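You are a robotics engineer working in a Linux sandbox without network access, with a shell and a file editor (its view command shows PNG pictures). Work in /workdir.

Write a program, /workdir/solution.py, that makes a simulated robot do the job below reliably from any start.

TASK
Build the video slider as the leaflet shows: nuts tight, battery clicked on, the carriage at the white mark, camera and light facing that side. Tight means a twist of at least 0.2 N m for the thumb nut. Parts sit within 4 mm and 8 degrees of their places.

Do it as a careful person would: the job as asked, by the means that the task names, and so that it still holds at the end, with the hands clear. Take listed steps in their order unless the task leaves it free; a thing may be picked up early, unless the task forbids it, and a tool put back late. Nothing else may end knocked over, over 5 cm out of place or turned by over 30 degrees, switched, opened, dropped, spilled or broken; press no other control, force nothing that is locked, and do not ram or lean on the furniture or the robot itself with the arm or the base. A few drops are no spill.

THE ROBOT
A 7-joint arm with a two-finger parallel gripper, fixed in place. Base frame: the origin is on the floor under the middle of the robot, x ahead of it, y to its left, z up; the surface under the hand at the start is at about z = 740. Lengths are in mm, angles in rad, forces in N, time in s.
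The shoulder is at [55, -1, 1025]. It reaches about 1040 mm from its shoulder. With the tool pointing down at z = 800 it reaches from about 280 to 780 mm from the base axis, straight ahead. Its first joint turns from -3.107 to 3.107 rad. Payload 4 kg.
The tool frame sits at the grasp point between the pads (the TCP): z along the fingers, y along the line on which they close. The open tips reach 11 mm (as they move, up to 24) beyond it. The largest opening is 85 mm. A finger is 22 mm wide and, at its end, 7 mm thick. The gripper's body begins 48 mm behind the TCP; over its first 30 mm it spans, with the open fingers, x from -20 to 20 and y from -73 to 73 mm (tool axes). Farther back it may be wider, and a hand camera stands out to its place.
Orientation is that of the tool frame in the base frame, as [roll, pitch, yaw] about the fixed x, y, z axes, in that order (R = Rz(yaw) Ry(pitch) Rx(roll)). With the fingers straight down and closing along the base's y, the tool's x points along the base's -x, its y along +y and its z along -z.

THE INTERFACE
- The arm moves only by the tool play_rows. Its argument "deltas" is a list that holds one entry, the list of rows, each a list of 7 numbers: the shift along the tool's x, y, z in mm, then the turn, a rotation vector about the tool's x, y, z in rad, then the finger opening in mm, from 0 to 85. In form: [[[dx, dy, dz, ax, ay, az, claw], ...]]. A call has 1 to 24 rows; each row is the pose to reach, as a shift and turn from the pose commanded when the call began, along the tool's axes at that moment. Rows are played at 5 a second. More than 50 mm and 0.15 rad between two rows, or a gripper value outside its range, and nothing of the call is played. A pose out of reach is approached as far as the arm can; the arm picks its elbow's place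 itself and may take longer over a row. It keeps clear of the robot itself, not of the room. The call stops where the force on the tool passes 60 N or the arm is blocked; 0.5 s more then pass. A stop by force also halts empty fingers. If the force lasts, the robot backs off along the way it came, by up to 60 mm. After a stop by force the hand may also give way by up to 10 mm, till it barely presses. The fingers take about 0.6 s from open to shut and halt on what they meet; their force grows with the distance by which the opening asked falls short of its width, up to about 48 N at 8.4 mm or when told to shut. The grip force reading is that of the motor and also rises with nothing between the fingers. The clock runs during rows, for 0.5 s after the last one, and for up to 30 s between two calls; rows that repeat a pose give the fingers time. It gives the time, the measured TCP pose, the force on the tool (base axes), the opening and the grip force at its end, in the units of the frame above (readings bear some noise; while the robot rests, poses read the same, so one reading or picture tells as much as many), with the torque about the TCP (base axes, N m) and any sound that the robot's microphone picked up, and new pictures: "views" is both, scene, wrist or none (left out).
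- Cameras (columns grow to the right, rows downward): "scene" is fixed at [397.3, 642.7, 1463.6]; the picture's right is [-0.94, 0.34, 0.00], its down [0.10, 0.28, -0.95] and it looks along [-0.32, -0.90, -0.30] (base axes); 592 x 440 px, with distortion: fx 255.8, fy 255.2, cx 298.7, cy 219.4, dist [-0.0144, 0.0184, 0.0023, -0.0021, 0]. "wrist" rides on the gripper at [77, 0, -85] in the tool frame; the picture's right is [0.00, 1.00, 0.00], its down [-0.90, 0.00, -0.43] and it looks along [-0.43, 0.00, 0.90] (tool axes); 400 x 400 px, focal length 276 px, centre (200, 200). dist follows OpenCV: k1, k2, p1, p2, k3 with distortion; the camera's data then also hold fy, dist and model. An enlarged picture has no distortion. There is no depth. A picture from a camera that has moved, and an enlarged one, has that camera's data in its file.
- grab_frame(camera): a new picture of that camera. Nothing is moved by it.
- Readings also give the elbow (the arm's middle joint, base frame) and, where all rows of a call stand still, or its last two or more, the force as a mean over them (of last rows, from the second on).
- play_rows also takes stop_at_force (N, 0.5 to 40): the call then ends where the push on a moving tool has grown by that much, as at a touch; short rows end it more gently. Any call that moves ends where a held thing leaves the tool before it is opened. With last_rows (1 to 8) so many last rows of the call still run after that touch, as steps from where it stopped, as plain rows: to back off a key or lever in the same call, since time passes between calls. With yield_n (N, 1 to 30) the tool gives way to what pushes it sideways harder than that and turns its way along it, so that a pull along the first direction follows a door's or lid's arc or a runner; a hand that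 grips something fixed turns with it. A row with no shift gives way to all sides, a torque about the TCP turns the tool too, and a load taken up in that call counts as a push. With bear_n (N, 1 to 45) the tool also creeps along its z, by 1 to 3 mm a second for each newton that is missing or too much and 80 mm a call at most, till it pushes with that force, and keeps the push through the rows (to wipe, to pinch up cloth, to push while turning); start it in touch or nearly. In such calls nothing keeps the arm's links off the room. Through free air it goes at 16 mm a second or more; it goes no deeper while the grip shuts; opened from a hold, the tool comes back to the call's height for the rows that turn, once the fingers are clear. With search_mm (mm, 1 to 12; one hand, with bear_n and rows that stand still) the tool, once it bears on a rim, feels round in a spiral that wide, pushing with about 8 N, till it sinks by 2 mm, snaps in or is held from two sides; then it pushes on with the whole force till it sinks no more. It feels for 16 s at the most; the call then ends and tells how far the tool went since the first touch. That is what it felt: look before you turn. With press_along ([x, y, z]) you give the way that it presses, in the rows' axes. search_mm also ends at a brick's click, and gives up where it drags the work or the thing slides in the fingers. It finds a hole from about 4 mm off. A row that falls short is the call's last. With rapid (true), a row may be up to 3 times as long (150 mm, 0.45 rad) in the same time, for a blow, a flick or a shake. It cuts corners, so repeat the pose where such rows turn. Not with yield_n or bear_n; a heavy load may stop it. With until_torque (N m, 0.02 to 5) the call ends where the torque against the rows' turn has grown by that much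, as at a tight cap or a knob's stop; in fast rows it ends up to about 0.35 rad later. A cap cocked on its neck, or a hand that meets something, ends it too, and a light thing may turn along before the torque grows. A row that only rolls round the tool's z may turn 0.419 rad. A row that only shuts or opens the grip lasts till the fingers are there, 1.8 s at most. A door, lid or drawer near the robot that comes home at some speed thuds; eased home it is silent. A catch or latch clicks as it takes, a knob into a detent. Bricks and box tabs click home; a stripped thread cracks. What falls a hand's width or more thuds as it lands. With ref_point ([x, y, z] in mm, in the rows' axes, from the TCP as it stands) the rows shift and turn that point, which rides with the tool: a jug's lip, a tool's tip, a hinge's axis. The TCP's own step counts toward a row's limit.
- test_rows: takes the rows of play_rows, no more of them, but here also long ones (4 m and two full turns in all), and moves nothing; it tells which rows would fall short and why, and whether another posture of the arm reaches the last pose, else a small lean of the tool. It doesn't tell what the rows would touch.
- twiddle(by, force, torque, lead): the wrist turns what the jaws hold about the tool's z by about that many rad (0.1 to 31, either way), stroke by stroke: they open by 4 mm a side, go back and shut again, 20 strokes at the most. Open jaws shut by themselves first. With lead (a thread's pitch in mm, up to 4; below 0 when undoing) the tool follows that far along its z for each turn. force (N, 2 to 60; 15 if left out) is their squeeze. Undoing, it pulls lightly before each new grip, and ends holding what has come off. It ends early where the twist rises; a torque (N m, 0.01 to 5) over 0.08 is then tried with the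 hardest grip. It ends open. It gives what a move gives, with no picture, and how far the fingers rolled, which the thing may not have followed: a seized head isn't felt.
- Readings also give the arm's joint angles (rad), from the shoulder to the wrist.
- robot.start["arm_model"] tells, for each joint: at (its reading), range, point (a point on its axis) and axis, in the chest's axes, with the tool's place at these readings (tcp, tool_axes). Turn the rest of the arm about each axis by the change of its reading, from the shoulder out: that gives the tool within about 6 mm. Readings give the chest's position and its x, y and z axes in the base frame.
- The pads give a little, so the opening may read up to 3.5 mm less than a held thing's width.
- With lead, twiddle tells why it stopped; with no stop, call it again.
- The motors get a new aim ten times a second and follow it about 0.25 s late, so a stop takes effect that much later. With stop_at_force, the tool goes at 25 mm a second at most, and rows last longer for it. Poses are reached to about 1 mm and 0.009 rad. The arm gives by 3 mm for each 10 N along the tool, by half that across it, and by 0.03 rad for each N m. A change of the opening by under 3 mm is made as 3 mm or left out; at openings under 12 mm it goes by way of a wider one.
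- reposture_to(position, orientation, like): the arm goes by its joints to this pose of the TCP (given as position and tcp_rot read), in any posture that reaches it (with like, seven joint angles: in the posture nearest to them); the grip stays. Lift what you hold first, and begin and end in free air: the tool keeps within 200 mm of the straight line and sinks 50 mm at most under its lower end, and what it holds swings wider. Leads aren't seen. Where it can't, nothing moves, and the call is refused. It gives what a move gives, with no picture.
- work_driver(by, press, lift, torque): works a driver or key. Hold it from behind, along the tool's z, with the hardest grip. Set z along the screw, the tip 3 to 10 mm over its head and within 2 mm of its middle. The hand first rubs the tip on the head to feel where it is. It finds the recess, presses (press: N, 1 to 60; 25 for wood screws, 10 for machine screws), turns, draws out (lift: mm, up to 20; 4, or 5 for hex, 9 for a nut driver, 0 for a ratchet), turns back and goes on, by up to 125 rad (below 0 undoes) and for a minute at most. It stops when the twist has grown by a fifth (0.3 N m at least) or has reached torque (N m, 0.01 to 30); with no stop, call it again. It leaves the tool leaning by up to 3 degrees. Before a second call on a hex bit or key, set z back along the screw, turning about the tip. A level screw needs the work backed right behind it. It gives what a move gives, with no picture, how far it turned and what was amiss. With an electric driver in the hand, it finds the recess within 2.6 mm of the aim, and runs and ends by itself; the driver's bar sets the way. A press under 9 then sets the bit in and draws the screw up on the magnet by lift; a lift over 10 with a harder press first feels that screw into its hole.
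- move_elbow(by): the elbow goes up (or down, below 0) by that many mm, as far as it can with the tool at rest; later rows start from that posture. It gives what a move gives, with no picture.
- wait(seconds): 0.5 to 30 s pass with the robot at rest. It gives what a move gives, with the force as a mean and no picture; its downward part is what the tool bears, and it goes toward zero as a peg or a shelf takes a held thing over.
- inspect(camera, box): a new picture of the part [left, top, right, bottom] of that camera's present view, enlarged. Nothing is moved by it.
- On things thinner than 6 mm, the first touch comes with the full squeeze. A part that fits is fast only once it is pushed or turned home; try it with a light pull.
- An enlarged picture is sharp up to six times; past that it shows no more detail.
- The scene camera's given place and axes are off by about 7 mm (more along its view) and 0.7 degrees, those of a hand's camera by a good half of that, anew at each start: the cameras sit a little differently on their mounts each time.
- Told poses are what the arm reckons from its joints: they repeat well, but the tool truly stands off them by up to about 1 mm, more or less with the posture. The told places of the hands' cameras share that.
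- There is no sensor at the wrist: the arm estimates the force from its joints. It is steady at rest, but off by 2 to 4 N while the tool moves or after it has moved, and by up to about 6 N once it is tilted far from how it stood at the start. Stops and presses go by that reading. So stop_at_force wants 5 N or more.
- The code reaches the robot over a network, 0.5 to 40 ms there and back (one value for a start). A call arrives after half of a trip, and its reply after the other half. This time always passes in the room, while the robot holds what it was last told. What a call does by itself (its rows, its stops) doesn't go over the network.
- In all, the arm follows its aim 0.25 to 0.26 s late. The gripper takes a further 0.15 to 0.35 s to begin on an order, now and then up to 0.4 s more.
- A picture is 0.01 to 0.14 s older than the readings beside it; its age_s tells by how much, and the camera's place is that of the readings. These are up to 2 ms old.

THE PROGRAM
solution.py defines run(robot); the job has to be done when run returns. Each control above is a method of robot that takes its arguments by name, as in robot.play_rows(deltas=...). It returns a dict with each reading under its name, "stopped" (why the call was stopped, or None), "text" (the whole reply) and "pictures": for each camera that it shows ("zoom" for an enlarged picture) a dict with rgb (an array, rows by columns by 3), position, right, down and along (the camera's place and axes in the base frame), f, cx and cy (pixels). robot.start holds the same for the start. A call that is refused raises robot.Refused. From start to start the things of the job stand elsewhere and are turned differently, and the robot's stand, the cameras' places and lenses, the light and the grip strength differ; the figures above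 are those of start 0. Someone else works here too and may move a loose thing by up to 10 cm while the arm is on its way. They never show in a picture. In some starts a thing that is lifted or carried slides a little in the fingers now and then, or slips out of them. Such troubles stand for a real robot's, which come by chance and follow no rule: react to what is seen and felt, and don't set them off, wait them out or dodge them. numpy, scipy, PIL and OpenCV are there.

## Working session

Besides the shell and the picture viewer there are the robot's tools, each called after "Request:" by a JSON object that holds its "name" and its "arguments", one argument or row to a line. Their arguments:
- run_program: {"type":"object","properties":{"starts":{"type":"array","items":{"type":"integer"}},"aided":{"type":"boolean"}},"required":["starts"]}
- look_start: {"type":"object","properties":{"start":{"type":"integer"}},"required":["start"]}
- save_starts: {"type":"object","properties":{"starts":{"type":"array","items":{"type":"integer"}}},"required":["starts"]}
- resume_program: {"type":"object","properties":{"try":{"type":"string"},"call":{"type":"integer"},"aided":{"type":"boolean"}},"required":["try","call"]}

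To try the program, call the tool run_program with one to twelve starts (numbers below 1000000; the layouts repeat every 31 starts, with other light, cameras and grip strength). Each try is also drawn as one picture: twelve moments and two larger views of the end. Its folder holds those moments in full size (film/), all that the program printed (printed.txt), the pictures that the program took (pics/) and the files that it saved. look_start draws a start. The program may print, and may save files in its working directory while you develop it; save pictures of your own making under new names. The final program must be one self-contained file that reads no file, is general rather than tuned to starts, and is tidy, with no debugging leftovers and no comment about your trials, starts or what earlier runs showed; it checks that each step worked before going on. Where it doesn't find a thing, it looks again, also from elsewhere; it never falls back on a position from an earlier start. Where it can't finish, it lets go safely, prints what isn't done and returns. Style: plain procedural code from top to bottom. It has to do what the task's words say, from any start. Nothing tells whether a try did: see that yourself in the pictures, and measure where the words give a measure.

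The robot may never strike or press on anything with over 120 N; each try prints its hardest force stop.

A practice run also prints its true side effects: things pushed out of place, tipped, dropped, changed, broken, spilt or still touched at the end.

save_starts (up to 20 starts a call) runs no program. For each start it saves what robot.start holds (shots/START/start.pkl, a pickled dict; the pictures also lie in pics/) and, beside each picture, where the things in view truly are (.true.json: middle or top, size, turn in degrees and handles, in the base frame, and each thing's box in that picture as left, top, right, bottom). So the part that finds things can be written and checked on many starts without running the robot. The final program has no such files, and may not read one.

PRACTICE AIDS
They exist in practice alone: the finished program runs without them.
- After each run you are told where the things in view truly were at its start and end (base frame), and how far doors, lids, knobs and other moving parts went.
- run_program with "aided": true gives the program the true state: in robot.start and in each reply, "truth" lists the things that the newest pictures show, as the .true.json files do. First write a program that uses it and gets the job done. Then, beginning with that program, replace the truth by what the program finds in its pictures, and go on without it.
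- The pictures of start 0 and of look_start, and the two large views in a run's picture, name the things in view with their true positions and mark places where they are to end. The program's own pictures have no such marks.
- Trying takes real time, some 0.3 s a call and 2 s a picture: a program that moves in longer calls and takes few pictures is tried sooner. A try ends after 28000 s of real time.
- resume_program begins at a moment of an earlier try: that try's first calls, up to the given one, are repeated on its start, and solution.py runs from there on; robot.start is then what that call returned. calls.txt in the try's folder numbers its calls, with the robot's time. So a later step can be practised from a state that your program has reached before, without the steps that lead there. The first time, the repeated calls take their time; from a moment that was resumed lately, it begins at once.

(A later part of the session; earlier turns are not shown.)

```bash
cd /workdir && python3 dev/build.py final && cat src/30_arm.py src/40_vision.py
```

```text
1913 lines


# ---------------------------------------------------------------- the arm

UPPER_ARM, FOREARM, HAND_LENGTH = 421.0, 314.0, 310.0
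FULL_STRETCH = 731.0
CRUISE = BENCH + 95


def note(reply):
    state.tool = pose(reply['position'], Rotation.from_euler('xyz', reply['tcp_rot']).as_rotvec())
    state.roll, state.opening = reply['joint angles'][6], reply['opening']
    sound = reply.get('heard') or ''
    state.clicked = (state.clicked or 'snap' in sound or 'click' in sound) and 'pop' not in sound
    return reply


def azimuth(place):
    return np.arctan2(place[1] - state.shoulder[1], place[0] - state.shoulder[0])


def posture(T):
    """For poses of the tool: how far the wrist is from the shoulder, and its three angles, with the elbow up."""
    axis = T[..., :3, 2]
    wrist = T[..., :3, 3] - HAND_LENGTH * axis - state.shoulder
    stretch, out = norm(wrist, axis=-1), unit(wrist * (1, 1, 0))
    side = out[..., [1, 0, 2]] * (-1, 1, 0)
    cosine = (FOREARM ** 2 + stretch ** 2 - UPPER_ARM ** 2) / (2 * FOREARM * stretch)
    pitch = (np.arcsin(wrist[..., 2] / stretch) - np.arccos(np.clip(cosine, -1, 1)))[..., None]
    forearm, under = np.cos(pitch) * out + np.sin(pitch) * Z, np.sin(pitch) * out - np.cos(pitch) * Z
    x, y, z = np.einsum('...i,...ij->j...', forearm, T[..., :3, :3])
    return SimpleNamespace(stretch=stretch, swivel=np.arctan2((side * axis).sum(axis=-1), (under * axis).sum(axis=-1)),
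                           bend=np.arctan2(np.hypot(x, y), z), roll=np.arctan2(y, x))


def strain(T):
    """How awkward poses of the tool are for the arm; endless where they cannot be reached."""
    p = posture(T)
    possible = (250 < p.stretch) & (p.stretch < FULL_STRETCH) & (p.bend < 1.95) & (abs(p.swivel) < 1.2)
    cost = np.maximum(p.stretch - 690, 0) ** 2 / 2500 + 2 * np.maximum(abs(p.roll) - 2.3, 0) ** 2 + 0.4 * p.swivel ** 2
    return cost + np.where(possible & (abs(p.roll) < 2.8), 0, np.inf)


def tool_pose(place, tilt, twist):
    """The tool pointing down, twisted off the arm's bearing, and then tilted by a rotation vector."""
    return pose(place, tilt) @ pose(turn=Z * (azimuth(place) + twist)) @ pose(turn=X * np.pi)


def attitude(T, roll):
    """Place, tilt and twist of a pose of the tool. Its last joint tells in which round the twist is."""
    tilt = swing(-Z, T[:3, 2])
    twist = yaw_of(pose(turn=-tilt) @ T) - azimuth(T[:3, 3])
    return np.array([*T[:3, 3], *tilt, roll + wrap(twist - roll)])


def leg(start, end, speed):
    """The rows from one attitude to another, with a soft start and end."""
    change = end - start
    turning = norm(change[3:6]) + abs(change[6]) + 1.3 * abs(wrap(azimuth(end) - azimuth(start)))
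    count = int(np.ceil(1.5 * max(5 * norm(change[:3]) / speed, turning / 0.14)))
    shares = np.arange(1, count + 1) / max(count, 1)
    return [tool_pose(a[:3], a[3:6], a[6]) for a in start + np.outer(shares ** 2 * (3 - 2 * shares), change)]


def play(path, **options):
    """Takes the tool through the poses. Gives the last reply; a stop that was not asked for is trouble."""
    for begin in range(0, len(path), 24):
        steps = [inv(state.aim) @ T for T in path[begin:begin + 24]]
        rows = [[float(v) for v in (*D[:3, 3], *turn_of(D), state.claw)] for D in steps]
        reply = note(state.robot.play_rows(deltas=[rows], **options))
        state.aim = state.tool if reply['stopped'] else state.aim @ steps[-1]
        log_stop(reply, options)
        if reply['stopped']:
            if not options:
                raise Trouble(f"a move was stopped ({reply['stopped']})")
            break
    return reply


def glide(goal, speed=80.0, rest=1, **options):
    """Goes straight to a pose nearby."""
    start = attitude(state.aim, state.roll)
    return play(leg(start, attitude(goal, start[6]), speed) + [goal] * rest, **options)


def set_claw(opening):
    state.claw = float(np.clip(opening, 0, 85))
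    return play([state.aim] * 5)


def trim(share=0.5):
    """Rows count from the commanded pose. This moves the idea of it toward where the free tool really is."""
    error = inv(state.aim) @ state.tool
    if norm(error[:3, 3]) > 8 or norm(turn_of(error)) > 0.06:
        state.aim = state.tool
        raise Trouble('the arm fell short of its aim')
    state.aim = state.aim @ pose(share * error[:3, 3], share * turn_of(error))


# ---------------------------------------------------------------- keeping clear

def gap_to(body, T, others):
    """The least distance from a body to the others (body, pose); 40 stands for plenty."""
    gap, points, middle = 40.0, apply(T, body.cloud), apply(T, body.middle)
    for other, U in others:
        if norm(apply(U, other.middle) - middle) < body.radius + other.radius + gap:
            local = (points - U[:3, 3]) @ U[:3, :3]
            local = local[(np.maximum(other.low - local, local - other.high) < gap).all(axis=1)]
            if len(local):
                gap = min(gap, distance(other.solids, local).min(),
                          distance(body.solids, apply(inv(T) @ U, other.cloud)).min())
    return gap


def lowest(body, T):
    return (body.cloud @ T[2, :3]).min() + T[2, 3]


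def carried(T):
    """What moves with the tool at that pose, as (body, pose)."""
    shape = hand(state.opening)
    return [(shape.pads, T), (shape.rest, T)] + ([(state.held.body, T @ state.hold)] if state.held else [])


def room(T):
    others = blockers_of(state.held)
    return min(min(gap_to(body, U, others), lowest(body, U) - BENCH) for body, U in carried(T))


def within_reach(T):
    """The pose, drawn in as far as the arm needs."""
    while posture(T).stretch > FULL_STRETCH + 2 and norm((T[:3, 3] - state.shoulder)[:2]) > 300:
        T = moved(T, -bearing(azimuth(T[:3, 3])))
    return T


def raised(a, height):
    """An attitude lifted until the hand and its load are over that height."""
    T = tool_pose(a[:3], a[3:6], a[6])
    T = moved(T, Z * max(0, height - min(lowest(*item) for item in carried(T))))
    return attitude(within_reach(T), a[6])


def travel(goal):
    """Goes up, across and down to a pose, no higher than is needed to keep clear of everything."""
    start, end = attitude(state.aim, state.roll), attitude(goal, posture(goal).roll)
    speed = 170.0 if state.held else 235.0
    wanted = min(15, room(state.aim) - 1, room(goal) - 1)
    floor = BENCH if norm((end - start)[:2]) < 60 else CRUISE
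    clearance, best = -np.inf, []
    for height in np.arange(floor, BENCH + 340, 30):
        stops = [start, raised(start, height), raised(end, height), end]
        path = [T for a, b in zip(stops, stops[1:]) for T in leg(a, b, speed)] + [goal]
        least = min(room(T) for T in path)
        if least > clearance + 0.5:
            clearance, best = least, path
        if clearance >= wanted:
            break
    if clearance < min(wanted, 2):
        raise Trouble('no free way was found')
    play(best + [goal])
    trim()


def cheapest(options, extra):
    """The best of the options (cost, item), where a slow, further cost is worked out only as far as needed."""
    best = (np.inf, None)
    for cost, item in sorted(options, key=first):
        if cost >= best[0]:
            break
        cost += extra(item)
        if cost < best[0]:
            best = (cost, item)
    return best


# ---------------------------------------------------------------- pictures

NOMINAL_MOUNT = pose((76.87, 0, -84.43), (-0.3489, -0.3489, 1.5425))
SLACK = 0.5  # how far the camera may be from its told place, anew in each picture


def frame(tool, lens):
    """What the hand camera takes in with the tool at that pose: a picture without its pixels."""
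    return SimpleNamespace(tool=tool, opening=state.opening, f=lens['f'], size=len(lens['rgb']), cache={},
                           centre=np.array([lens['cx'], lens['cy']]) - 0.5, load=None)


def develop(data):
    """A picture of the hand camera, with the tool's pose from both the reading and the camera's data."""
    told = pose(data['position'], Rotation.from_matrix(
        np.column_stack([data['right'], data['down'], data['along']])).as_rotvec())
    read = state.tool @ NOMINAL_MOUNT
    state.camera_gaps.append([*(read[:3, 3] - told[:3, 3]), *turn_of(read @ inv(told))])
    gap = np.mean(state.camera_gaps, axis=0)
    tool = moved(told, gap[:3], gap[3:]) @ inv(NOMINAL_MOUNT)
    tool[:3, 3] = (tool[:3, 3] + state.tool[:3, 3]) / 2
    smooth = cv2.GaussianBlur(np.asarray(data['rgb'], np.float32), (0, 0), 0.8)
    grain = max(1.0, float(np.median(norm(smooth[::4, 1:] - smooth[::4, :-1], axis=2))))
    picture = frame(tool, data)
    picture.smooth, picture.grain, picture.place = smooth, grain, state.tool[:3, 3]
    log_picture(picture)
    return picture


def camera_of(picture):
    return picture.tool @ state.mount


def eye_of(picture):
    return camera_of(picture)[:3, 3]


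def project(picture, points):
    local = apply(inv(camera_of(picture)), points)
    return local[..., :2] / np.maximum(local[..., 2:], 1) * picture.f + picture.centre


def pixel_size(picture, point):
    return norm(point - eye_of(picture)) / picture.f


def sample(image, pixels, smooth=cv2.INTER_NEAREST):
    if not pixels.size:
        return np.zeros(pixels.shape[:-1] + image.shape[2:], image.dtype)
    grid = np.clip(pixels, -9, 9999).astype(np.float32).reshape(len(pixels), -1, 2)
    return cv2.remap(image, grid, None, smooth).reshape(pixels.shape[:-1] + image.shape[2:])


def open_view(picture):
    """One where the picture shows the room, zero at the border, on the fingers and on a load in them."""
    if 'open' not in picture.cache:
        mask = np.zeros((picture.size, picture.size), np.uint8)
        mask[3:-3, 3:-3] = 1
        fingers = hand(picture.opening).fingers
        for solid in fingers.solids:
            corners = corners_of(solid)
            corners += 0.6 * np.sign(corners - corners.mean(axis=0))
            outline = cv2.convexHull(project(picture, apply(picture.tool, corners)).astype(np.int32))
            cv2.fillConvexPoly(mask, outline, 0)
        if picture.load is not None:
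            cv2.fillConvexPoly(mask, cv2.convexHull(project(picture, picture.load).astype(np.int32)), 0)
        picture.cache['open'] = mask
    return picture.cache['open']


def in_view(picture, points):
    return sample(open_view(picture), project(picture, points)) > 0


def colour_masks(picture):
    """For each pixel, one bit for each of the colours that it may have."""
    if 'colours' not in picture.cache:
        hue, saturation, value = cv2.split(cv2.cvtColor(picture.smooth / state.cast, cv2.COLOR_RGB2HSV))
        bright = np.percentile(value[::4, ::4], 85)
        vivid = saturation * value > 12
        masks = [vivid & ((hue - low) % 360 < high - low) & (saturation > {'wood': 0.1, 'orange': 0.5}.get(name, 0.22))
                 for name, (low, high) in HUES.items()]
        plain = (saturation < 0.22) | ~vivid
        masks += [plain, plain & (value < 0.72 * bright), plain & (value > 0.6 * bright)]
        glare = (picture.smooth[..., :2].min(axis=2) > 235) & (picture.smooth[..., 2] <= picture.smooth[..., 1])
        masks[COLOURS.index('gold')] |= glare
        picture.cache['colours'] = sum(mask.astype(np.uint16) << k for k, mask in enumerate(masks))
    return picture.cache['colours']


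def edge_field(picture, blur):
    """Edge directions as doubled angles, of length 127 on a clear edge, spread by that many pixels."""
    level = int(round(2 * np.log2(max(blur, 0.5))))
    if level not in picture.cache:
        blur = 2 ** (level / 2)
        image = picture.smooth if blur < 2 else cv2.GaussianBlur(picture.smooth, (0, 0), blur / 2 - 0.3)
        gx, gy = (cv2.Scharr(image, cv2.CV_32F, *d, scale=max(blur / 2, 1) / 32) for d in ((1, 0), (0, 1)))
        xx, yy, xy = (gx * gx).sum(axis=2), (gy * gy).sum(axis=2), (gx * gy).sum(axis=2)
        mask = open_view(picture).astype(np.float32)
        gain = mask / (xx + yy + (3 + 1.5 * picture.grain) ** 2)
        field = cv2.GaussianBlur(np.dstack([(xx - yy) * gain, 2 * xy * gain]), (0, 0), blur)
        picture.cache[level] = np.round(127 * np.dstack([field, mask])).astype(np.int8)
    return picture.cache[level]


def edge_mask(picture):
    if 'edges' not in picture.cache:
        picture.cache['edges'] = (norm(edge_field(picture, 1)[..., :2] / 127, axis=2) > 0.45).astype(np.uint8)
    return picture.cache['edges']


def doubled(picture, points, across):
    """The doubled angle, in the picture, of the direction across each edge."""
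    along = np.cross(across, unit(points - eye_of(picture)))
    u, v = unit(project(picture, points + along) - project(picture, points)).T
    return np.stack([v * v - u * u, -2 * u * v], axis=-1)


# ---------------------------------------------------------------- fitting a model to pictures

def unblocked(picture, points, blockers):
    """Which points show in the picture, with the blockers (body, pose) standing in the room."""
    free, eye = in_view(picture, points), eye_of(picture)
    for body, T in blockers:
        middle = apply(T, body.middle) - eye
        near = np.flatnonzero(free & (norm(np.cross(unit(points - eye), middle), axis=1) < body.radius))
        if len(near):
            free[near] = ~hidden(body.solids, apply(inv(T), points[near]), apply(inv(T), eye))
    return free


def visible_edges(body, T, picture, blockers=()):
    points, across, weight = contour(body, apply(inv(T), eye_of(picture)))
    points, across = apply(T, points), across @ T[:3, :3].T
    free = unblocked(picture, points, blockers)
    return points[free], across[free], weight[free], weight[free].sum() / max(weight.sum(), 1e-6)


def match_edges(picture, points, across, reach):
    """How far across each model edge the picture's nearest sharp edge lies, and how clear it is. Shadows are soft."""
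    size = pixel_size(picture, points.mean(axis=0))
    step = max(size / 2, reach / 20)
    count, wide = int(reach / step) + 1, max(int(round(5 * size / step)), 4)
    offsets = np.arange(-count - wide, count + wide + 1) * step
    along = np.cross(across, unit(points - eye_of(picture)))
    profile = sum(sample(picture.smooth, project(picture, (points + side * along)[:, None] + across[:, None]
                                                 * offsets[:, None]), cv2.INTER_CUBIC) for side in (-0.6, 0, 0.6)) / 3
    change = (profile[:, 2:] - profile[:, :-2])[:, wide - 2:2 - wide]
    slope = norm(change, axis=2)
    inner = slope[:, 1:-1]
    ramp = ((profile[:, 2 * wide:] - profile[:, :-2 * wide]) * unit(change[:, 1:-1])).sum(axis=2) / wide
    tops = (inner >= slope[:, 2:]) * (inner > slope[:, :-2]) * np.clip(4 - 5 * ramp / (inner + 1e-6), 0, 1)
    merit = tops * inner / (inner + 8 + 3 * picture.grain) * np.exp(-(offsets[wide:-wide] / reach) ** 2)
    rows, best = np.arange(len(points)), merit.argmax(axis=1)
    before, at, after = slope[rows, best], slope[rows, best + 1], slope[rows, best + 2]
    between = (before - after) / 2 / np.minimum(before - 2 * at + after, -1e-6)
    gap = offsets[best + wide] + step * np.clip(between, -1, 1)
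    return gap, tops[rows, best] * at ** 2 / (at ** 2 + (2 + 2 * picture.grain) ** 2)


def edge_terms(body, T, picture, reach, blockers=()):
    """Edge points, the directions across them, their gaps to the picture's edges, and robust weights."""
    points, across, weight, _ = visible_edges(body, T, picture, blockers)
    if not len(points):
        return points, across, weight, weight
    size = pixel_size(picture, points.mean(axis=0))
    reach = max(reach, 2 * size)
    gap, clear = match_edges(picture, points, across, reach)
    trust = min(0.3, 14 / weight.sum()) / (0.12 ** 2 + (0.4 * size) ** 2)
    return points, across, gap, trust * weight * clear / (1 + (gap / (0.4 * reach)) ** 2) ** 2


def fit(body, T, pictures, play, blockers=(), reaches=(3, 2, 1.5, 1, 0.7, 0.7), about=None):
    """The pose near T that fits the pictures best.

    play tells how far the pose may be off: three shifts and three turns in the frame `about`,
    which by default has the base's axes and lies in the middle of the body.
    """
    about = pose(apply(T, body.middle)) if about is None else about
    slack = SLACK if len(pictures) > 1 else 1e-3
    stiffness = np.diag(1 / np.square([*play, *[slack] * 3 * len(pictures)]))
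    change, start = np.zeros(len(stiffness)), inv(about) @ T
    for reach in reaches:
        normal, pull = stiffness.copy(), -stiffness @ change
        for k, picture in enumerate(pictures):
            index = np.r_[:6, 6 + 3 * k:9 + 3 * k]
            seen = moved(T, about[:3, :3] @ change[index[6:]])
            points, across, gap, weight = edge_terms(body, seen, picture, reach, blockers)
            across = across @ about[:3, :3]
            slopes = np.hstack([across, np.cross(apply(inv(about), points) - change[:3], across), across])
            normal[np.ix_(index, index)] += slopes.T @ (slopes * weight[:, None])
            pull[index] += slopes.T @ (weight * gap)
        change += np.linalg.solve(normal, pull)
        T = about @ pose(change[:3], change[3:6]) @ start
    return T


def fit_around(body, T, pictures, play, blockers, spread=2.2, about=None):
    """Fits from T and from poses round it, so that a neighbour's edge or a highlight does not catch the model."""
    starts = [T] + [moved(T, spread * bearing(a)) for a in spaced(0, TURN, TURN / 6)]
    if body.radius > LONG and play[5] > 0.01:
        starts += [T @ pose(side * spread * Y, end * spread / body.radius * Z) for side in SIDES for end in SIDES]
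    fits = [fit(body, U, pictures, play, blockers, np.geomspace(spread, 0.5, 5), about) for U in starts]
    return max(fits, key=lambda U: support(body, U, pictures, blockers).edges - 0.015 * norm((U - T)[:3, 3]))


def as_seen(body, T, pictures, blockers):
    """The pose for each of several pictures, shifted within the slack where they are sharp enough to show it."""
    return [fit(body, T, [picture], (SLACK,) * 3 + (1e-4,) * 3, blockers, (1.3, 0.7))
            if len(pictures) > 1 and pixel_size(picture, T[:3, 3]) < 0.7 else T for picture in pictures]


def support(body, T, pictures, blockers=()):
    """The shares of a model's visible edges and colours that the pictures bear out, and how much of it shows.

    Edges that run across most of the others count more.
    """
    edges, colours, shown = np.array([0, 1e-6]), np.array([0, 1e-6]), 0.0
    for picture, T in zip(pictures, as_seen(body, T, pictures, blockers)):
        points, across, weight, share = visible_edges(body, T, picture, blockers)
        if not len(points):
            continue
        near = max(0.4, max(1.1, 0.003 * picture.f) * pixel_size(picture, points.mean(axis=0)))
        gap, clear = match_edges(picture, points, across, 2 * near)
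        found = unit(sample(edge_field(picture, 1), project(picture, points + across * gap[:, None]))[:, :2] / 127)
        ways = doubled(picture, points, across)
        aligned = (found * ways).sum(axis=1) > 0.75
        weight = weight / (1.2 + ways @ (weight @ ways) / (weight.sum() + 1e-6))
        edges += weight @ (aligned * (abs(gap) < near) * np.minimum(1.5 * clear, 1)), weight.sum()
        shown += share
        eye = apply(inv(T), eye_of(picture))
        facing = (unit(eye - body.skin[:, :3]) * body.skin[:, 3:]).sum(axis=1)
        index = np.flatnonzero(facing > 0.2)[::len(facing) // 500 + 1]
        spots = apply(T, body.skin[index, :3])
        area = facing[index] * unblocked(picture, spots, blockers) * ~hidden(body.solids, body.skin[index, :3], eye)
        colours += area @ (sample(colour_masks(picture), project(picture, spots)) >> body.colours[index] & 1), area.sum()
    return SimpleNamespace(edges=edges[0] / edges[1], matched=edges[0], colours=colours[0] / colours[1], shown=shown)


def quality(body, T, pictures, blockers=()):
    """One number from 0 to 1 for how surely the body is there."""
    found = support(body, T, pictures, blockers)
    return found.edges * min(1, found.colours / 0.6) * min(1, found.shown / 0.15)


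# ---------------------------------------------------------------- searching for a model

def template(body, eye):
    """A few evenly spread edge points of a body, as seen from about the direction of the eye."""
    key = tuple(np.round(unit(eye - body.middle) * 8).astype(int))
    if key not in body.templates:
        points, across, weight = contour(body, body.middle + unit(np.array(key, float)) * 400)
        chosen = np.searchsorted(np.cumsum(weight), spaced(0, 1, 1 / 64) * weight.sum()) if len(points) else []
        body.templates[key] = points[chosen], across[chosen]
    return body.templates[key]


def scan(body, poses, shifts, pictures, blur):
    """Tries each pose at each shift. Gives the best score at each shift and the number of its pose."""
    total = np.zeros((len(poses), len(shifts)), np.float32)
    count = np.full_like(total, 16)
    for picture in pictures:
        camera, centre = camera_of(picture), shifts.mean(axis=0)
        field = edge_field(picture, blur / pixel_size(picture, poses[0][:3, 3] + centre))
        lens = np.array([[picture.f, 0, picture.centre[0]], [0, picture.f, picture.centre[1]], [0, 0, 1]])
        lens = lens @ camera[:3, :3].T
        spread = (lens @ (shifts - centre).T).astype(np.float32)
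        for k, T in enumerate(poses):
            points, across = template(body, (camera[:3, 3] - centre - T[:3, 3]) @ T[:3, :3])
            if not len(points):
                continue
            points = apply(T, points) + centre
            weights = np.zeros((len(points), 3, 2), np.float32)
            weights[:, :2, 0], weights[:, 2, 1] = doubled(picture, points, across @ T[:3, :3].T), 1
            u, v, depth = spread[:, :, None] + (lens @ (points - camera[:3, 3]).T).astype(np.float32)[:, None]
            depth = np.maximum(depth, 20)
            seen = cv2.remap(field, u / depth, v / depth, cv2.INTER_NEAREST).astype(np.float32)
            sums = seen.reshape(len(shifts), -1) @ weights.reshape(-1, 2) / 127
            total[k] += sums[:, 0]
            count[k] += sums[:, 1]
    scores = total / count
    return scores.max(axis=0), scores.argmax(axis=0)


def peaks(body, poses, shifts, pictures, step, apart, count):
    """The best few results of a scan, as (score, pose)."""
    scores, which = scan(body, poses, shifts, pictures, step / 2)
    found = []
    while len(found) < count and scores.max() > -1:
        best = scores.argmax()
        found.append((scores[best], moved(poses[which[best]], shifts[best])))
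        scores[norm(shifts - shifts[best], axis=1) < apart] = -1
    return found


def best_pictures(pictures, points, count):
    """The pictures that show most of the points, sharply and from different sides."""
    middle, chosen = points.mean(axis=0), []
    shares = np.array([in_view(p, points).mean() for p in pictures])
    merits = np.where(shares > 0.2, shares - [0.15 * pixel_size(p, middle) for p in pictures], -np.inf)
    sights = unit(np.array([eye_of(p) for p in pictures]) - middle)
    while len(chosen) < count and merits.max() > -np.inf:
        best = merits.argmax()
        chosen.append(pictures[best])
        merits -= np.maximum(0.25 - norm(sights - sights[best], axis=1), 0)
        merits[best] = -np.inf
    return chosen


def promising(body, middles, pictures):
    """Which places for the body's middle have its main colour and some edges about them."""
    colour = np.bincount(body.colours).argmax()
    votes = np.zeros(len(middles))
    for picture in pictures:
        span = 2 * int(min(np.sort(body.high - body.low)[1] / 2 + 2, 60) / pixel_size(picture, middles.mean(axis=0))) + 1
        pixels = project(picture, middles)
        tinted = cv2.dilate((colour_masks(picture) >> colour & 1).astype(np.uint8), np.ones((span // 3 + 1,) * 2))
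        edgy = cv2.dilate(edge_mask(picture), np.ones((span, span)))
        votes += sample(open_view(picture), pixels) * (sample(tinted & edgy, pixels) - 0.45)
    return votes > 0


def search(body, poses, places, step, pictures, keep, blockers=()):
    """The most likely few of the poses at the places, well apart from each other."""
    found, apart = [], min(max(4 * step, 0.7 * body.radius), 40)
    lift = np.mean([apply(T, body.middle) for T in poses], axis=0)
    for other, U in blockers:
        places = places[distance(other.solids, apply(inv(U), places + lift)) > 0]
    if not len(places):
        return []
    blocks = np.floor((places[:, :2] - places[:, :2].min(axis=0)) / (40 * step)) @ (1, 1000)
    for block in np.unique(blocks):
        shifts = places[blocks == block]
        ring = np.array([bearing(a) * (body.radius / 2 + 15 * step) for a in spaced(0, TURN, 0.7)])
        chosen = best_pictures(pictures, np.vstack([shifts[::len(shifts) // 9 + 1], shifts.mean(axis=0) + ring]) + lift, 3)
        shifts = shifts[promising(body, shifts + lift, chosen)]
        if len(shifts):
            found += peaks(body, poses, shifts, chosen, step, apart, min(keep, 4))
    result = []
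    for score, T in sorted(found, key=lambda entry: -entry[0]):
        if score > 0.12 and all(norm(apply(T, body.middle) - apply(U, body.middle)) > 0.7 * apart for U in result):
            result.append(T)
    return result[:keep]
```

```bash
cd /workdir && cat src/45_spot.py src/50_look.py
```

```text
# ---------------------------------------------------------------- spotting parts

SURE = 0.55


def patch(radius, step):
    """Level shifts that fill a circle."""
    line = np.arange(-(radius // step), radius // step + 1) * step
    shifts = np.array(np.meshgrid(line, line, [0.0])).reshape(3, -1).T
    return shifts[norm(shifts, axis=1) <= radius + step / 2]


def turned(kind, stance, step):
    """A stance in all its different turns about the upright through the part's middle."""
    up, middle = stance[2, :3], apply(stance, kind.body.middle) * (1, 1, 0)
    repeats = sum(up @ S[:3, :3] @ up > 0.999 for S in kind.alike)
    reach = norm((apply(stance, kind.body.cloud) - middle)[:, :2], axis=1).max()
    return [pose(turn=Z * a) @ pose(-middle) @ stance for a in spaced(0, TURN / repeats, min(1.3 * step / reach, 0.3))]


def resting(kind, level=BENCH):
    """The different ways in which a part can lie on a level surface, the upright one first."""
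    ups = []
    for up in unit(np.array([Z, X, Y, -X, -Y, -Z, *kind.leans])):
        steady = abs(up) @ (kind.body.high - kind.body.low) < 100
        if steady and not any(other @ S[:3, :3] @ up > 0.99 for other in ups for S in kind.alike):
            ups.append(up)
    return [pose(Z * (level - (kind.body.cloud @ up).min()), swing(up, Z) if up[2] > -1 else X * np.pi) for up in ups]


def righted(kind, T):
    """Of the poses that look like T, the most upright."""
    return max((T @ S for S in kind.alike), key=lambda U: round(U[2, 2], 6))


def play_of(kind, T):
    """A part that stands as usual is known to be level and at its height."""
    usual = any(abs(T[2, 3] - S[2, 3]) < 2 and T[2, :3] @ S[2, :3] > 0.995 for S in kind.stances)
    return kind.play if usual else LOOSE


def blockers_of(*apart):
    """The known things, but for those, as bodies with poses."""
    return [(t.body, t.T) for t in state.things if t.T is not None and not any(t is other for other in apart)]


def upper_half(body, T):
    points = apply(T, body.cloud[::3])
    return points[points[:, 2] >= np.median(points[:, 2])]


def overlaps(kind, T, blockers):
    """Whether the upper half of a part would be inside something else; if it stands as usual, also just over it."""
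    body, middle = kind.body, apply(T, kind.body.middle)
    rises = (0, 6) if play_of(kind, T) is LOOSE else (-12, -6, 0, 6)
    points = np.vstack([upper_half(body, T) + rise * Z for rise in rises])
    return any(distance(other.solids, apply(inv(U), points)).min() < -3 for other, U in blockers
               if norm(apply(U, other.middle) - middle) < body.radius + other.radius)


def coverage(body, T, pictures, blockers):
    """How much of a body the pictures take in; what shows from one place only counts less."""
    points, seen = upper_half(body, T)[::2], {}
    for picture in pictures:
        place = tuple(np.round(picture.place))
        seen[place] = seen.get(place, False) | unblocked(picture, points, blockers)
    return np.sqrt(np.minimum(np.sum(list(seen.values()), axis=0) / min(len(seen), 2), 1)).mean()


def settle(kind, T, pictures, blockers, play, reach, turns=()):
    """The best fit of a part within reach of a rough pose, or of other turns of it, as (quality, pose)."""
    body, step = kind.body, max(reach / 6, 1.0)
    middle = apply(T, body.middle) * (1, 1, 0)
    pictures = best_pictures(pictures, apply(T, body.cloud[::7]), 5) if len(pictures) > 5 else pictures
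    poses = [pose(middle, Z * a * min(reach / body.radius, 0.3)) @ pose(-middle) @ T for a in np.linspace(-1, 1, 9)]
    poses += [moved(U, middle) for U in turns]
    starts = [T] + [U for _, U in peaks(body, poses, patch(reach, step), pictures, step, 1.9 * step, 3)]
    fits = [fit(body, U, pictures, play, blockers, np.geomspace(1.5 * step, 0.6, 5)) for U in starts]
    found, T = max(((quality(body, U, pictures, blockers), U) for U in fits), key=first)
    if len(kind.alike) == 1 and len(turns):
        U = fit(body, T @ pose(turn=Z * np.pi), pictures, play, blockers)
        return max((found, T), (quality(body, U, pictures, blockers), U), key=first)
    return found, T


def spot(kind, stances, places, pictures, blockers, keep=6):
    """Where such a part may be, as (quality, pose), the best first. places(step) gives the places to try."""
    step = float(np.clip(kind.body.radius / 16, 3.5, 9))
    places, results = places(step), []
    for stance in stances:
        turns = turned(kind, stance, step)
        for T in search(kind.body, turns, places, step, pictures, keep, blockers):
            found, T = settle(kind, T, pictures, blockers, play_of(kind, T), 12, turns)
            if not overlaps(kind, T, blockers):
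                results.append((found * coverage(kind.body, T, pictures, blockers), T))
                if results[-1][0] > 0.75:
                    break
    return sorted(results, key=first, reverse=True)


# ---------------------------------------------------------------- looking

def viewfinder(tool):
    picture = frame(tool, state.lens)
    picture.load = apply(tool @ state.hold, state.held.body.cloud) if state.held else None
    return picture


def enlarged(left, top, side):
    box = [int(left), int(top), int(left) + int(side), int(top) + int(side)]
    return develop(state.robot.inspect(camera='wrist', box=box)['pictures']['zoom'])


def photograph(points=None, margin=0.0):
    """A picture of the hand camera; with points, enlarged until they and the margin just fill it."""
    if points is None:
        return develop(state.robot.grab_frame(camera='wrist')['pictures']['wrist'])
    view = frame(state.tool, state.lens)
    pixels = project(view, np.vstack([points + margin * s * axis for axis in (X, Y, Z) for s in SIDES]))
    low, high = np.clip([pixels.min(axis=0), pixels.max(axis=0)], 0, view.size)
    side = int(np.clip((high - low).max() + 8, view.size / 5, view.size))
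    return enlarged(*np.clip((low + high - side) / 2, 0, view.size - side), side)


def past_load(picture):
    """The same picture, with what the hand holds blanked out."""
    return SimpleNamespace(**{**vars(picture), 'load': viewfinder(picture.tool).load, 'cache': {}})


def aimed(target, side, span, twist):
    """The pose of the tool that shows the target clear of the fingers, from that side and distance."""
    T = tool_pose(target, swing(-Z, -side), twist) @ pose(turn=0.2 * Y)
    T[:3, 3] = target + side * span - T[:3, :3] @ state.mount[:3, 3]
    return T


def viewpoint(points, side, span, apart=()):
    """A free pose of the tool that shows the points, as nearly as may be from that side and distance."""
    target, others = points.mean(axis=0), blockers_of(state.held, *apart)
    points = points[::len(points) // 40 + 1]
    twist, inward = attitude(state.aim, state.roll)[6], -bearing(azimuth(target))
    options = []
    for lean in (0, 0.25, 0.5, 0.8, 1.2, -0.25):
        for stretch in (1, 1.35, 0.8):
            for other in (twist, *np.linspace(-2.4, 2.4, 13)):
                T = aimed(target, unit(side + lean * inward), span * stretch, other)
                options.append((strain(T) + abs(lean) + 1.5 * abs(stretch - 1) + 0.1 * abs(other - twist), T))

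    def drawbacks(T):
        seen = unblocked(viewfinder(T), points, others).mean()
        return 3 * (1 - seen) if room(T) > 25 and min(lowest(*item) for item in carried(T)) > BENCH + 80 else np.inf

    T = cheapest(options, drawbacks)[1]
    if T is None:
        raise Trouble('there is no place to look from')
    return T


def close_views(part, T, margin=25.0, turn=0.0):
    """Pictures of a part at that pose from two sides; of a long one, at each of its ends."""
    points, pictures = part.body.cloud, []
    if part.body.radius > LONG:
        regions = [(points[points[:, 0] * s > part.body.high[0] - 40], 0.55, yaw_of(T)) for s in SIDES]
    else:
        regions = [(points, 0.4, azimuth(T[:3, 3]) + TURN / 4)]
    for region, slant, angle in sorted(regions, key=lambda entry: norm(apply(T, entry[0][0]) - state.tool[:3, 3])):
        region, across = apply(T, region), bearing(angle + turn)
        span = 175 + 1.3 * norm(region - region.mean(axis=0), axis=1).max()
        nearer = np.sign((state.tool[:3, 3] - region.mean(axis=0)) @ across + 1e-6)
        for s in (nearer, -nearer):
            travel(viewpoint(region, unit(Z + slant * s * across), span, [part]))
            pictures.append(past_load(photograph(region, margin)))
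    return pictures


def wide_views():
    """The whole view, and its two halves beyond the fingers enlarged."""
    size = len(state.lens['rgb'])
    return [past_load(p) for p in (photograph(), enlarged(0, 0, 0.6 * size), enlarged(0.4 * size, 0, 0.6 * size))]


def look_around(place):
    """Pictures of the bench about a place, from three sides."""
    points, pictures = place * (1, 1, 0) + Z * BENCH + patch(120, 60), []
    for angle in azimuth(place) + np.array([1.2, np.pi, -1.2]):
        travel(viewpoint(points, unit(Z + 0.3 * bearing(angle)), 380, state.things))
        pictures += wide_views()
    return pictures


def sweep(twist):
    """Pictures of all the bench that the arm can reach."""
    pictures = []
    start = np.sign(wrap(azimuth(state.tool[:3, 3]) - state.ahead) + 1e-6)
    for k, angle in enumerate(state.ahead + start * np.linspace(1.05, -1.05, 15)):
        radius, lean = ((740, 0.27), (470, 0.0))[k % 2]
        place = state.shoulder * (1, 1, 0) + radius * bearing(angle) + Z * BENCH
        travel(aimed(place, unit(Z - lean * bearing(angle)), 420, twist))
        pictures += wide_views()
    return pictures


def whole_bench(step):
    """The places round the job that the arm can reach."""
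    places = patch(580, step) + state.centre * (1, 1, 0)
    out = (places - state.shoulder) * (1, 1, 0)
    return places[(norm(out, axis=1) < 980) & (out @ bearing(state.ahead) > 120)]


def near(place, radius):
    return lambda step: place * (1, 1, 0) + patch(radius, step)


# ---------------------------------------------------------------- finding

LEDGES = (12, 20, 40, 60)  # the tops of the base, the stand, the rods and the carriage


def thing(name, T=None):
    """A thing in the room. Once it is built in, it has a host and a seat in the host's frame."""
    return SimpleNamespace(name=name, kind=KINDS[name], body=KINDS[name].body, T=T, host=None, seat=None, fell=False)


def shift(part, T):
    """Notes a new pose of a part, and takes along what is built onto it."""
    for other in state.things:
        if other.host is part:
            shift(other, T @ inv(part.T) @ other.T)
    part.T = T


def named(name):
    return [t for t in state.things if t.name == name]


def in_stand(T):
    foot = np.array([*T[:2, 3], BENCH + 10])
    return any(distance(t.body.solids, apply(inv(t.T), foot)) < 0 for t in named('stand') if t.T is not None)


def recognise(part, guess, pictures, others):
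    """The pose about the guess that close pictures bear out best, as (quality, pose).

    A part that may have tumbled is tried on all its sides. Of poses that fit alike, the one that explains more wins.
    """
    kind, results = part.kind, []
    free = kind.grips and part.body.radius < LONG and not part.host
    starts = [guess] if play_of(kind, guess) is LOOSE else []
    if free and (starts or part.fell):
        level = lowest(part.body, guess)
        starts += [moved(T, (apply(guess, part.body.middle) - apply(T, part.body.middle)) * (1, 1, 0))
                   for T in resting(kind, level if level > BENCH + 4 else BENCH)]
    if guess[2, 2] > 0.95 and guess[2, 3] < BENCH + 30:
        stances = kind.stances[:1] if in_stand(guess) else kind.stances
        starts += [pose((*guess[:2, 3], S[2, 3]), yaw_of(guess) * Z) for S in stances]
    for start in starts:
        play = play_of(kind, start)
        found, T = settle(kind, start, pictures, others, play, 14, turned(kind, start, 3.5) if free else ())
        if 0.15 < found < 0.8:
            T = fit_around(part.body, T, pictures, play, others)
            found = quality(part.body, T, pictures, others)
        found -= 0.05 * (play is LOOSE)
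        results.append((found * support(part.body, T, pictures, others).matched ** 0.5, found, T))
    log_sides(results)
    return max(results, key=first)[1:]


def examine(part, guess):
    """Looks closely whether the part is about there. If so, notes its pose and gives the pictures."""
    others, guess = blockers_of(part, state.held), righted(part.kind, guess)
    pictures = close_views(part, guess)
    found, T = recognise(part, guess, pictures, others)
    if 0.4 < found < 0.68:
        pictures += close_views(part, T, turn=1.2)
        found, T = recognise(part, T, pictures, others)
    log_fit('examine', part, found, T, pictures, others, len(pictures))
    elsewhere = part.T is None or norm(T[:3, 3] - part.T[:3, 3]) > 20
    if found < SURE + 0.08 * elsewhere or elsewhere and found < 0.8 and overlaps(part.kind, T, others):
        return []
    shift(part, T)
    return pictures


def guesses(part):
    """Where a part may be: where it was, near there on the bench or on top of something, then anywhere."""
    def spotted(stances, places, pictures):
        found = spot(part.kind, stances, places, pictures, blockers_of(part, state.held))
        log('spotted', part.name, [(round(q, 2), T[:3, 3].round(), T[2, :3].round(1)) for q, T in found[:4]])
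        return [T for q, T in found[:3] if q > 0.3]

    tumbled = [T for T in resting(part.kind) if part.kind.grips and T[2, 2] < 0.9]
    if part.T is not None:
        yield part.T
        place = apply(part.T, part.body.middle)
        pictures = look_around(place)
        if part.host:
            yield from spotted([moved(part.T, -place * (1, 1, 0))], near(place, 120), pictures)
            return
        yield from spotted(part.kind.stances + tumbled, near(place, 170), pictures)
        if part.kind.grips:
            yield from spotted([T for h in LEDGES for T in resting(part.kind, BENCH + h)], near(place, 90), pictures)
    for twist in (TURN / 4, -TURN / 4):
        pictures = sweep(twist)
        yield from spotted(part.kind.stances, whole_bench, pictures)
        yield from spotted(tumbled, whole_bench, pictures)


def locate(part):
    for guess in guesses(part):
        pictures = examine(part, guess)
        if pictures:
            return pictures
    raise Trouble(f'the {part.name} cannot be found')


def calibrate(carriage):
    """Finds how the hand camera sits on its mount, and its colour cast, from views of the carriage."""
    body, T = carriage.body, carriage.T
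    middle, sightings, greys = apply(T, body.middle), [], []
    way = 1 if state.roll > 0 else -1
    for twist, span, angle, slant in ((2.3, 300, 0, 0), (1.4, 280, 2.6, 0.4), (0.5, 380, 0.6, 0.3),
                                      (-0.4, 280, 2.8, 0.35), (-1.3, 300, -0.7, 0.35), (-2.2, 280, 3.8, 0.3)):
        poses = [aimed(middle, unit(Z + share * slant * bearing(azimuth(middle) + way * angle)), span, way * twist)
                 for share in (1, 0.5, 0)]
        travel(next((U for U in poses if strain(U) < 2), poses[-1]))
        picture = photograph(apply(T, body.cloud), 20)
        found, U = settle(carriage.kind, T, [picture], (), (15, 15, 10, 0.03, 0.03, 0.2), 24)
        log_fit('calibrate', carriage, found, U, [picture], ())
        if found > SURE:
            sightings.append((picture, inv(camera_of(picture)) @ U))
        pixels = picture.smooth[::5, ::5].reshape(-1, 3)
        greys.append(pixels[(pixels.min(axis=1) > np.maximum(0.7 * pixels.max(axis=1), 60)) & (pixels.max(axis=1) < 240)])
    if len(sightings) < 4:
        return False
    stiffness = np.diag(1 / np.square([20, 20, 0.3, 0.002, 0.002, 0.3, 4, 4, 6, 0.01, 0.01, 0.01]))
    change = np.zeros(12)
    for _ in range(3):
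        normal, pull = stiffness.copy(), -stiffness @ change
        for picture, sighting in sightings:
            camera = camera_of(picture)
            seen, across, gap, weight = edge_terms(body, camera @ sighting, picture, 0.7)
            points = apply(T @ inv(camera @ sighting), seen)
            slopes = np.hstack([across, np.cross(points - middle - change[:3], across), -across @ camera[:3, :3],
                                -np.cross(points - camera[:3, 3], across) @ camera[:3, :3]])
            normal += slopes.T @ (slopes * weight[:, None])
            pull += slopes.T @ (weight * (gap + ((seen - points) * across).sum(axis=1)))
        change += np.linalg.solve(normal, pull)
        T = pose(middle + change[:3], change[3:6]) @ pose(-middle) @ carriage.T
        state.mount = NOMINAL_MOUNT @ pose(change[6:9], change[9:])
    carriage.T = T
    state.cast = np.median(np.sqrt(3) * unit(np.vstack(greys)), axis=0).astype(np.float32)
    log('mount', change[6:9], change[9:] * 1000, 'cast', state.cast)
    return True


def find_carriage():
    """Looks round for the blue carriage, which is easy to tell even before the camera is calibrated."""
    kind, first_look = KINDS['carriage'], azimuth(state.tool[:3, 3])
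    for angle in first_look + np.array([0, 0.5, -0.5, 1, -1, 0.25, -0.25, 0.75, -0.75, 1.5, -1.5]):
        place = state.shoulder * (1, 1, 0) + 500 * bearing(angle) + Z * BENCH
        travel(aimed(place, Z, 440, np.clip(state.roll, -2.3, 2.3)))
        pictures = [photograph()]
        turns = turned(kind, kind.stances[0], 7)
        for T in search(kind.body, turns, near(place, 280)(7), 7, pictures, 2):
            found, T = settle(kind, T, pictures, (), (20, 20, 10, 0.03, 0.03, 0.3), 16, turns)
            carriage = thing('carriage', pose((*T[:2, 3], BENCH), Z * yaw_of(T)))
            log_fit('first', carriage, found, T, pictures, ())
            if found > SURE and coverage(kind.body, T, pictures, ()) > 0.9 and calibrate(carriage):
                return carriage
    raise Trouble('the carriage cannot be found')


def find_leaflets(pictures):
    """Leaflets lean along the back of the bench, one of them behind the base. The hand has to keep clear of them."""
    kind, leaflets = KINDS['leaflet'], []
    turns = [pose(Z * (BENCH + 2), Z * (state.ahead - TURN / 4 + a)) @ pose(turn=1.05 * X) for a in spaced(-1, 1, 0.05)]
    middles = [state.centre + 120 * bearing(state.ahead)]
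    for middle in middles:
        rough = search(kind.body, turns, near(middle, 160)(9), 9, pictures, 6)
        found, T = max([(0, None)] + [settle(kind, T, pictures, blockers_of(), LEANING, 12) for T in rough], key=first)
        log('leaflet', found, T if T is None else T[:3, 3].round())
        if found > (0.8 if leaflets else SURE):
            middles += [] if leaflets else [T[:3, 3] + 640 * s * T[:3, 0] for s in SIDES]
            leaflets.append(thing('leaflet', T))
    return leaflets


def find_rack(pictures):
    """The rack lies under one rod or both."""
    rough = [pose((*t.T[:2, 3], BENCH), yaw_of(t.T) * Z) @ pose(23.5 * s * Y)
             for t in named('rod') if t.T is not None for s in SIDES]
    found, T = max([(0, None)] + [settle(KINDS['rack'], T, pictures, blockers_of(), FLAT, 12) for T in rough], key=first)
    log('rack', found)
    return [thing('rack', T)] if found > 0.3 else []


def pick_out(part, pictures):
    """Notes where a part shows in pictures of the whole bench. In doubt it is looked at closely."""
    stands = [t for t in named('stand') if t.T is not None and part.name in ('post', 'filter')]
    for places in [near(t.T[:3, 3], 80) for t in stands] + [whole_bench]:
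        found = spot(part.kind, part.kind.stances, places, pictures, blockers_of(), 8)
        log('survey', part.name, [(round(q, 2), T[:3, 3].round()) for q, T in found[:3]])
        if found and found[0][0] > 0.65 and part.body.radius < LONG:
            part.T = found[0][1]
        if part.T is not None or any(examine(part, T) for q, T in found[:3] if q > 0.3):
            return


def survey():
    """Finds all the things of the job."""
    state.things.clear()
    state.things.append(find_carriage())
    state.centre = state.things[0].T[:3, 3]
    state.ahead = azimuth(state.centre)
    pictures = sweep(np.copysign(TURN / 4, state.roll))
    log_fit('overview', state.things[0], 0, state.things[0].T, pictures, ())
    for name, kind in list(KINDS.items())[1:]:
        for _ in range(kind.count):
            part = thing(name)
            pick_out(part, pictures)
            state.things.append(part)
            if name == 'base':
                if part.T is None:
                    locate(part)
                state.centre = part.T[:3, 3]
                state.things += find_leaflets(pictures)
    state.things += find_rack(pictures)
    feet = np.vstack([apply(T, body.cloud)[:, :2] for body, T in blockers_of()])
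    state.work_area = cv2.convexHull(feet.astype(np.float32))[:, 0]
```

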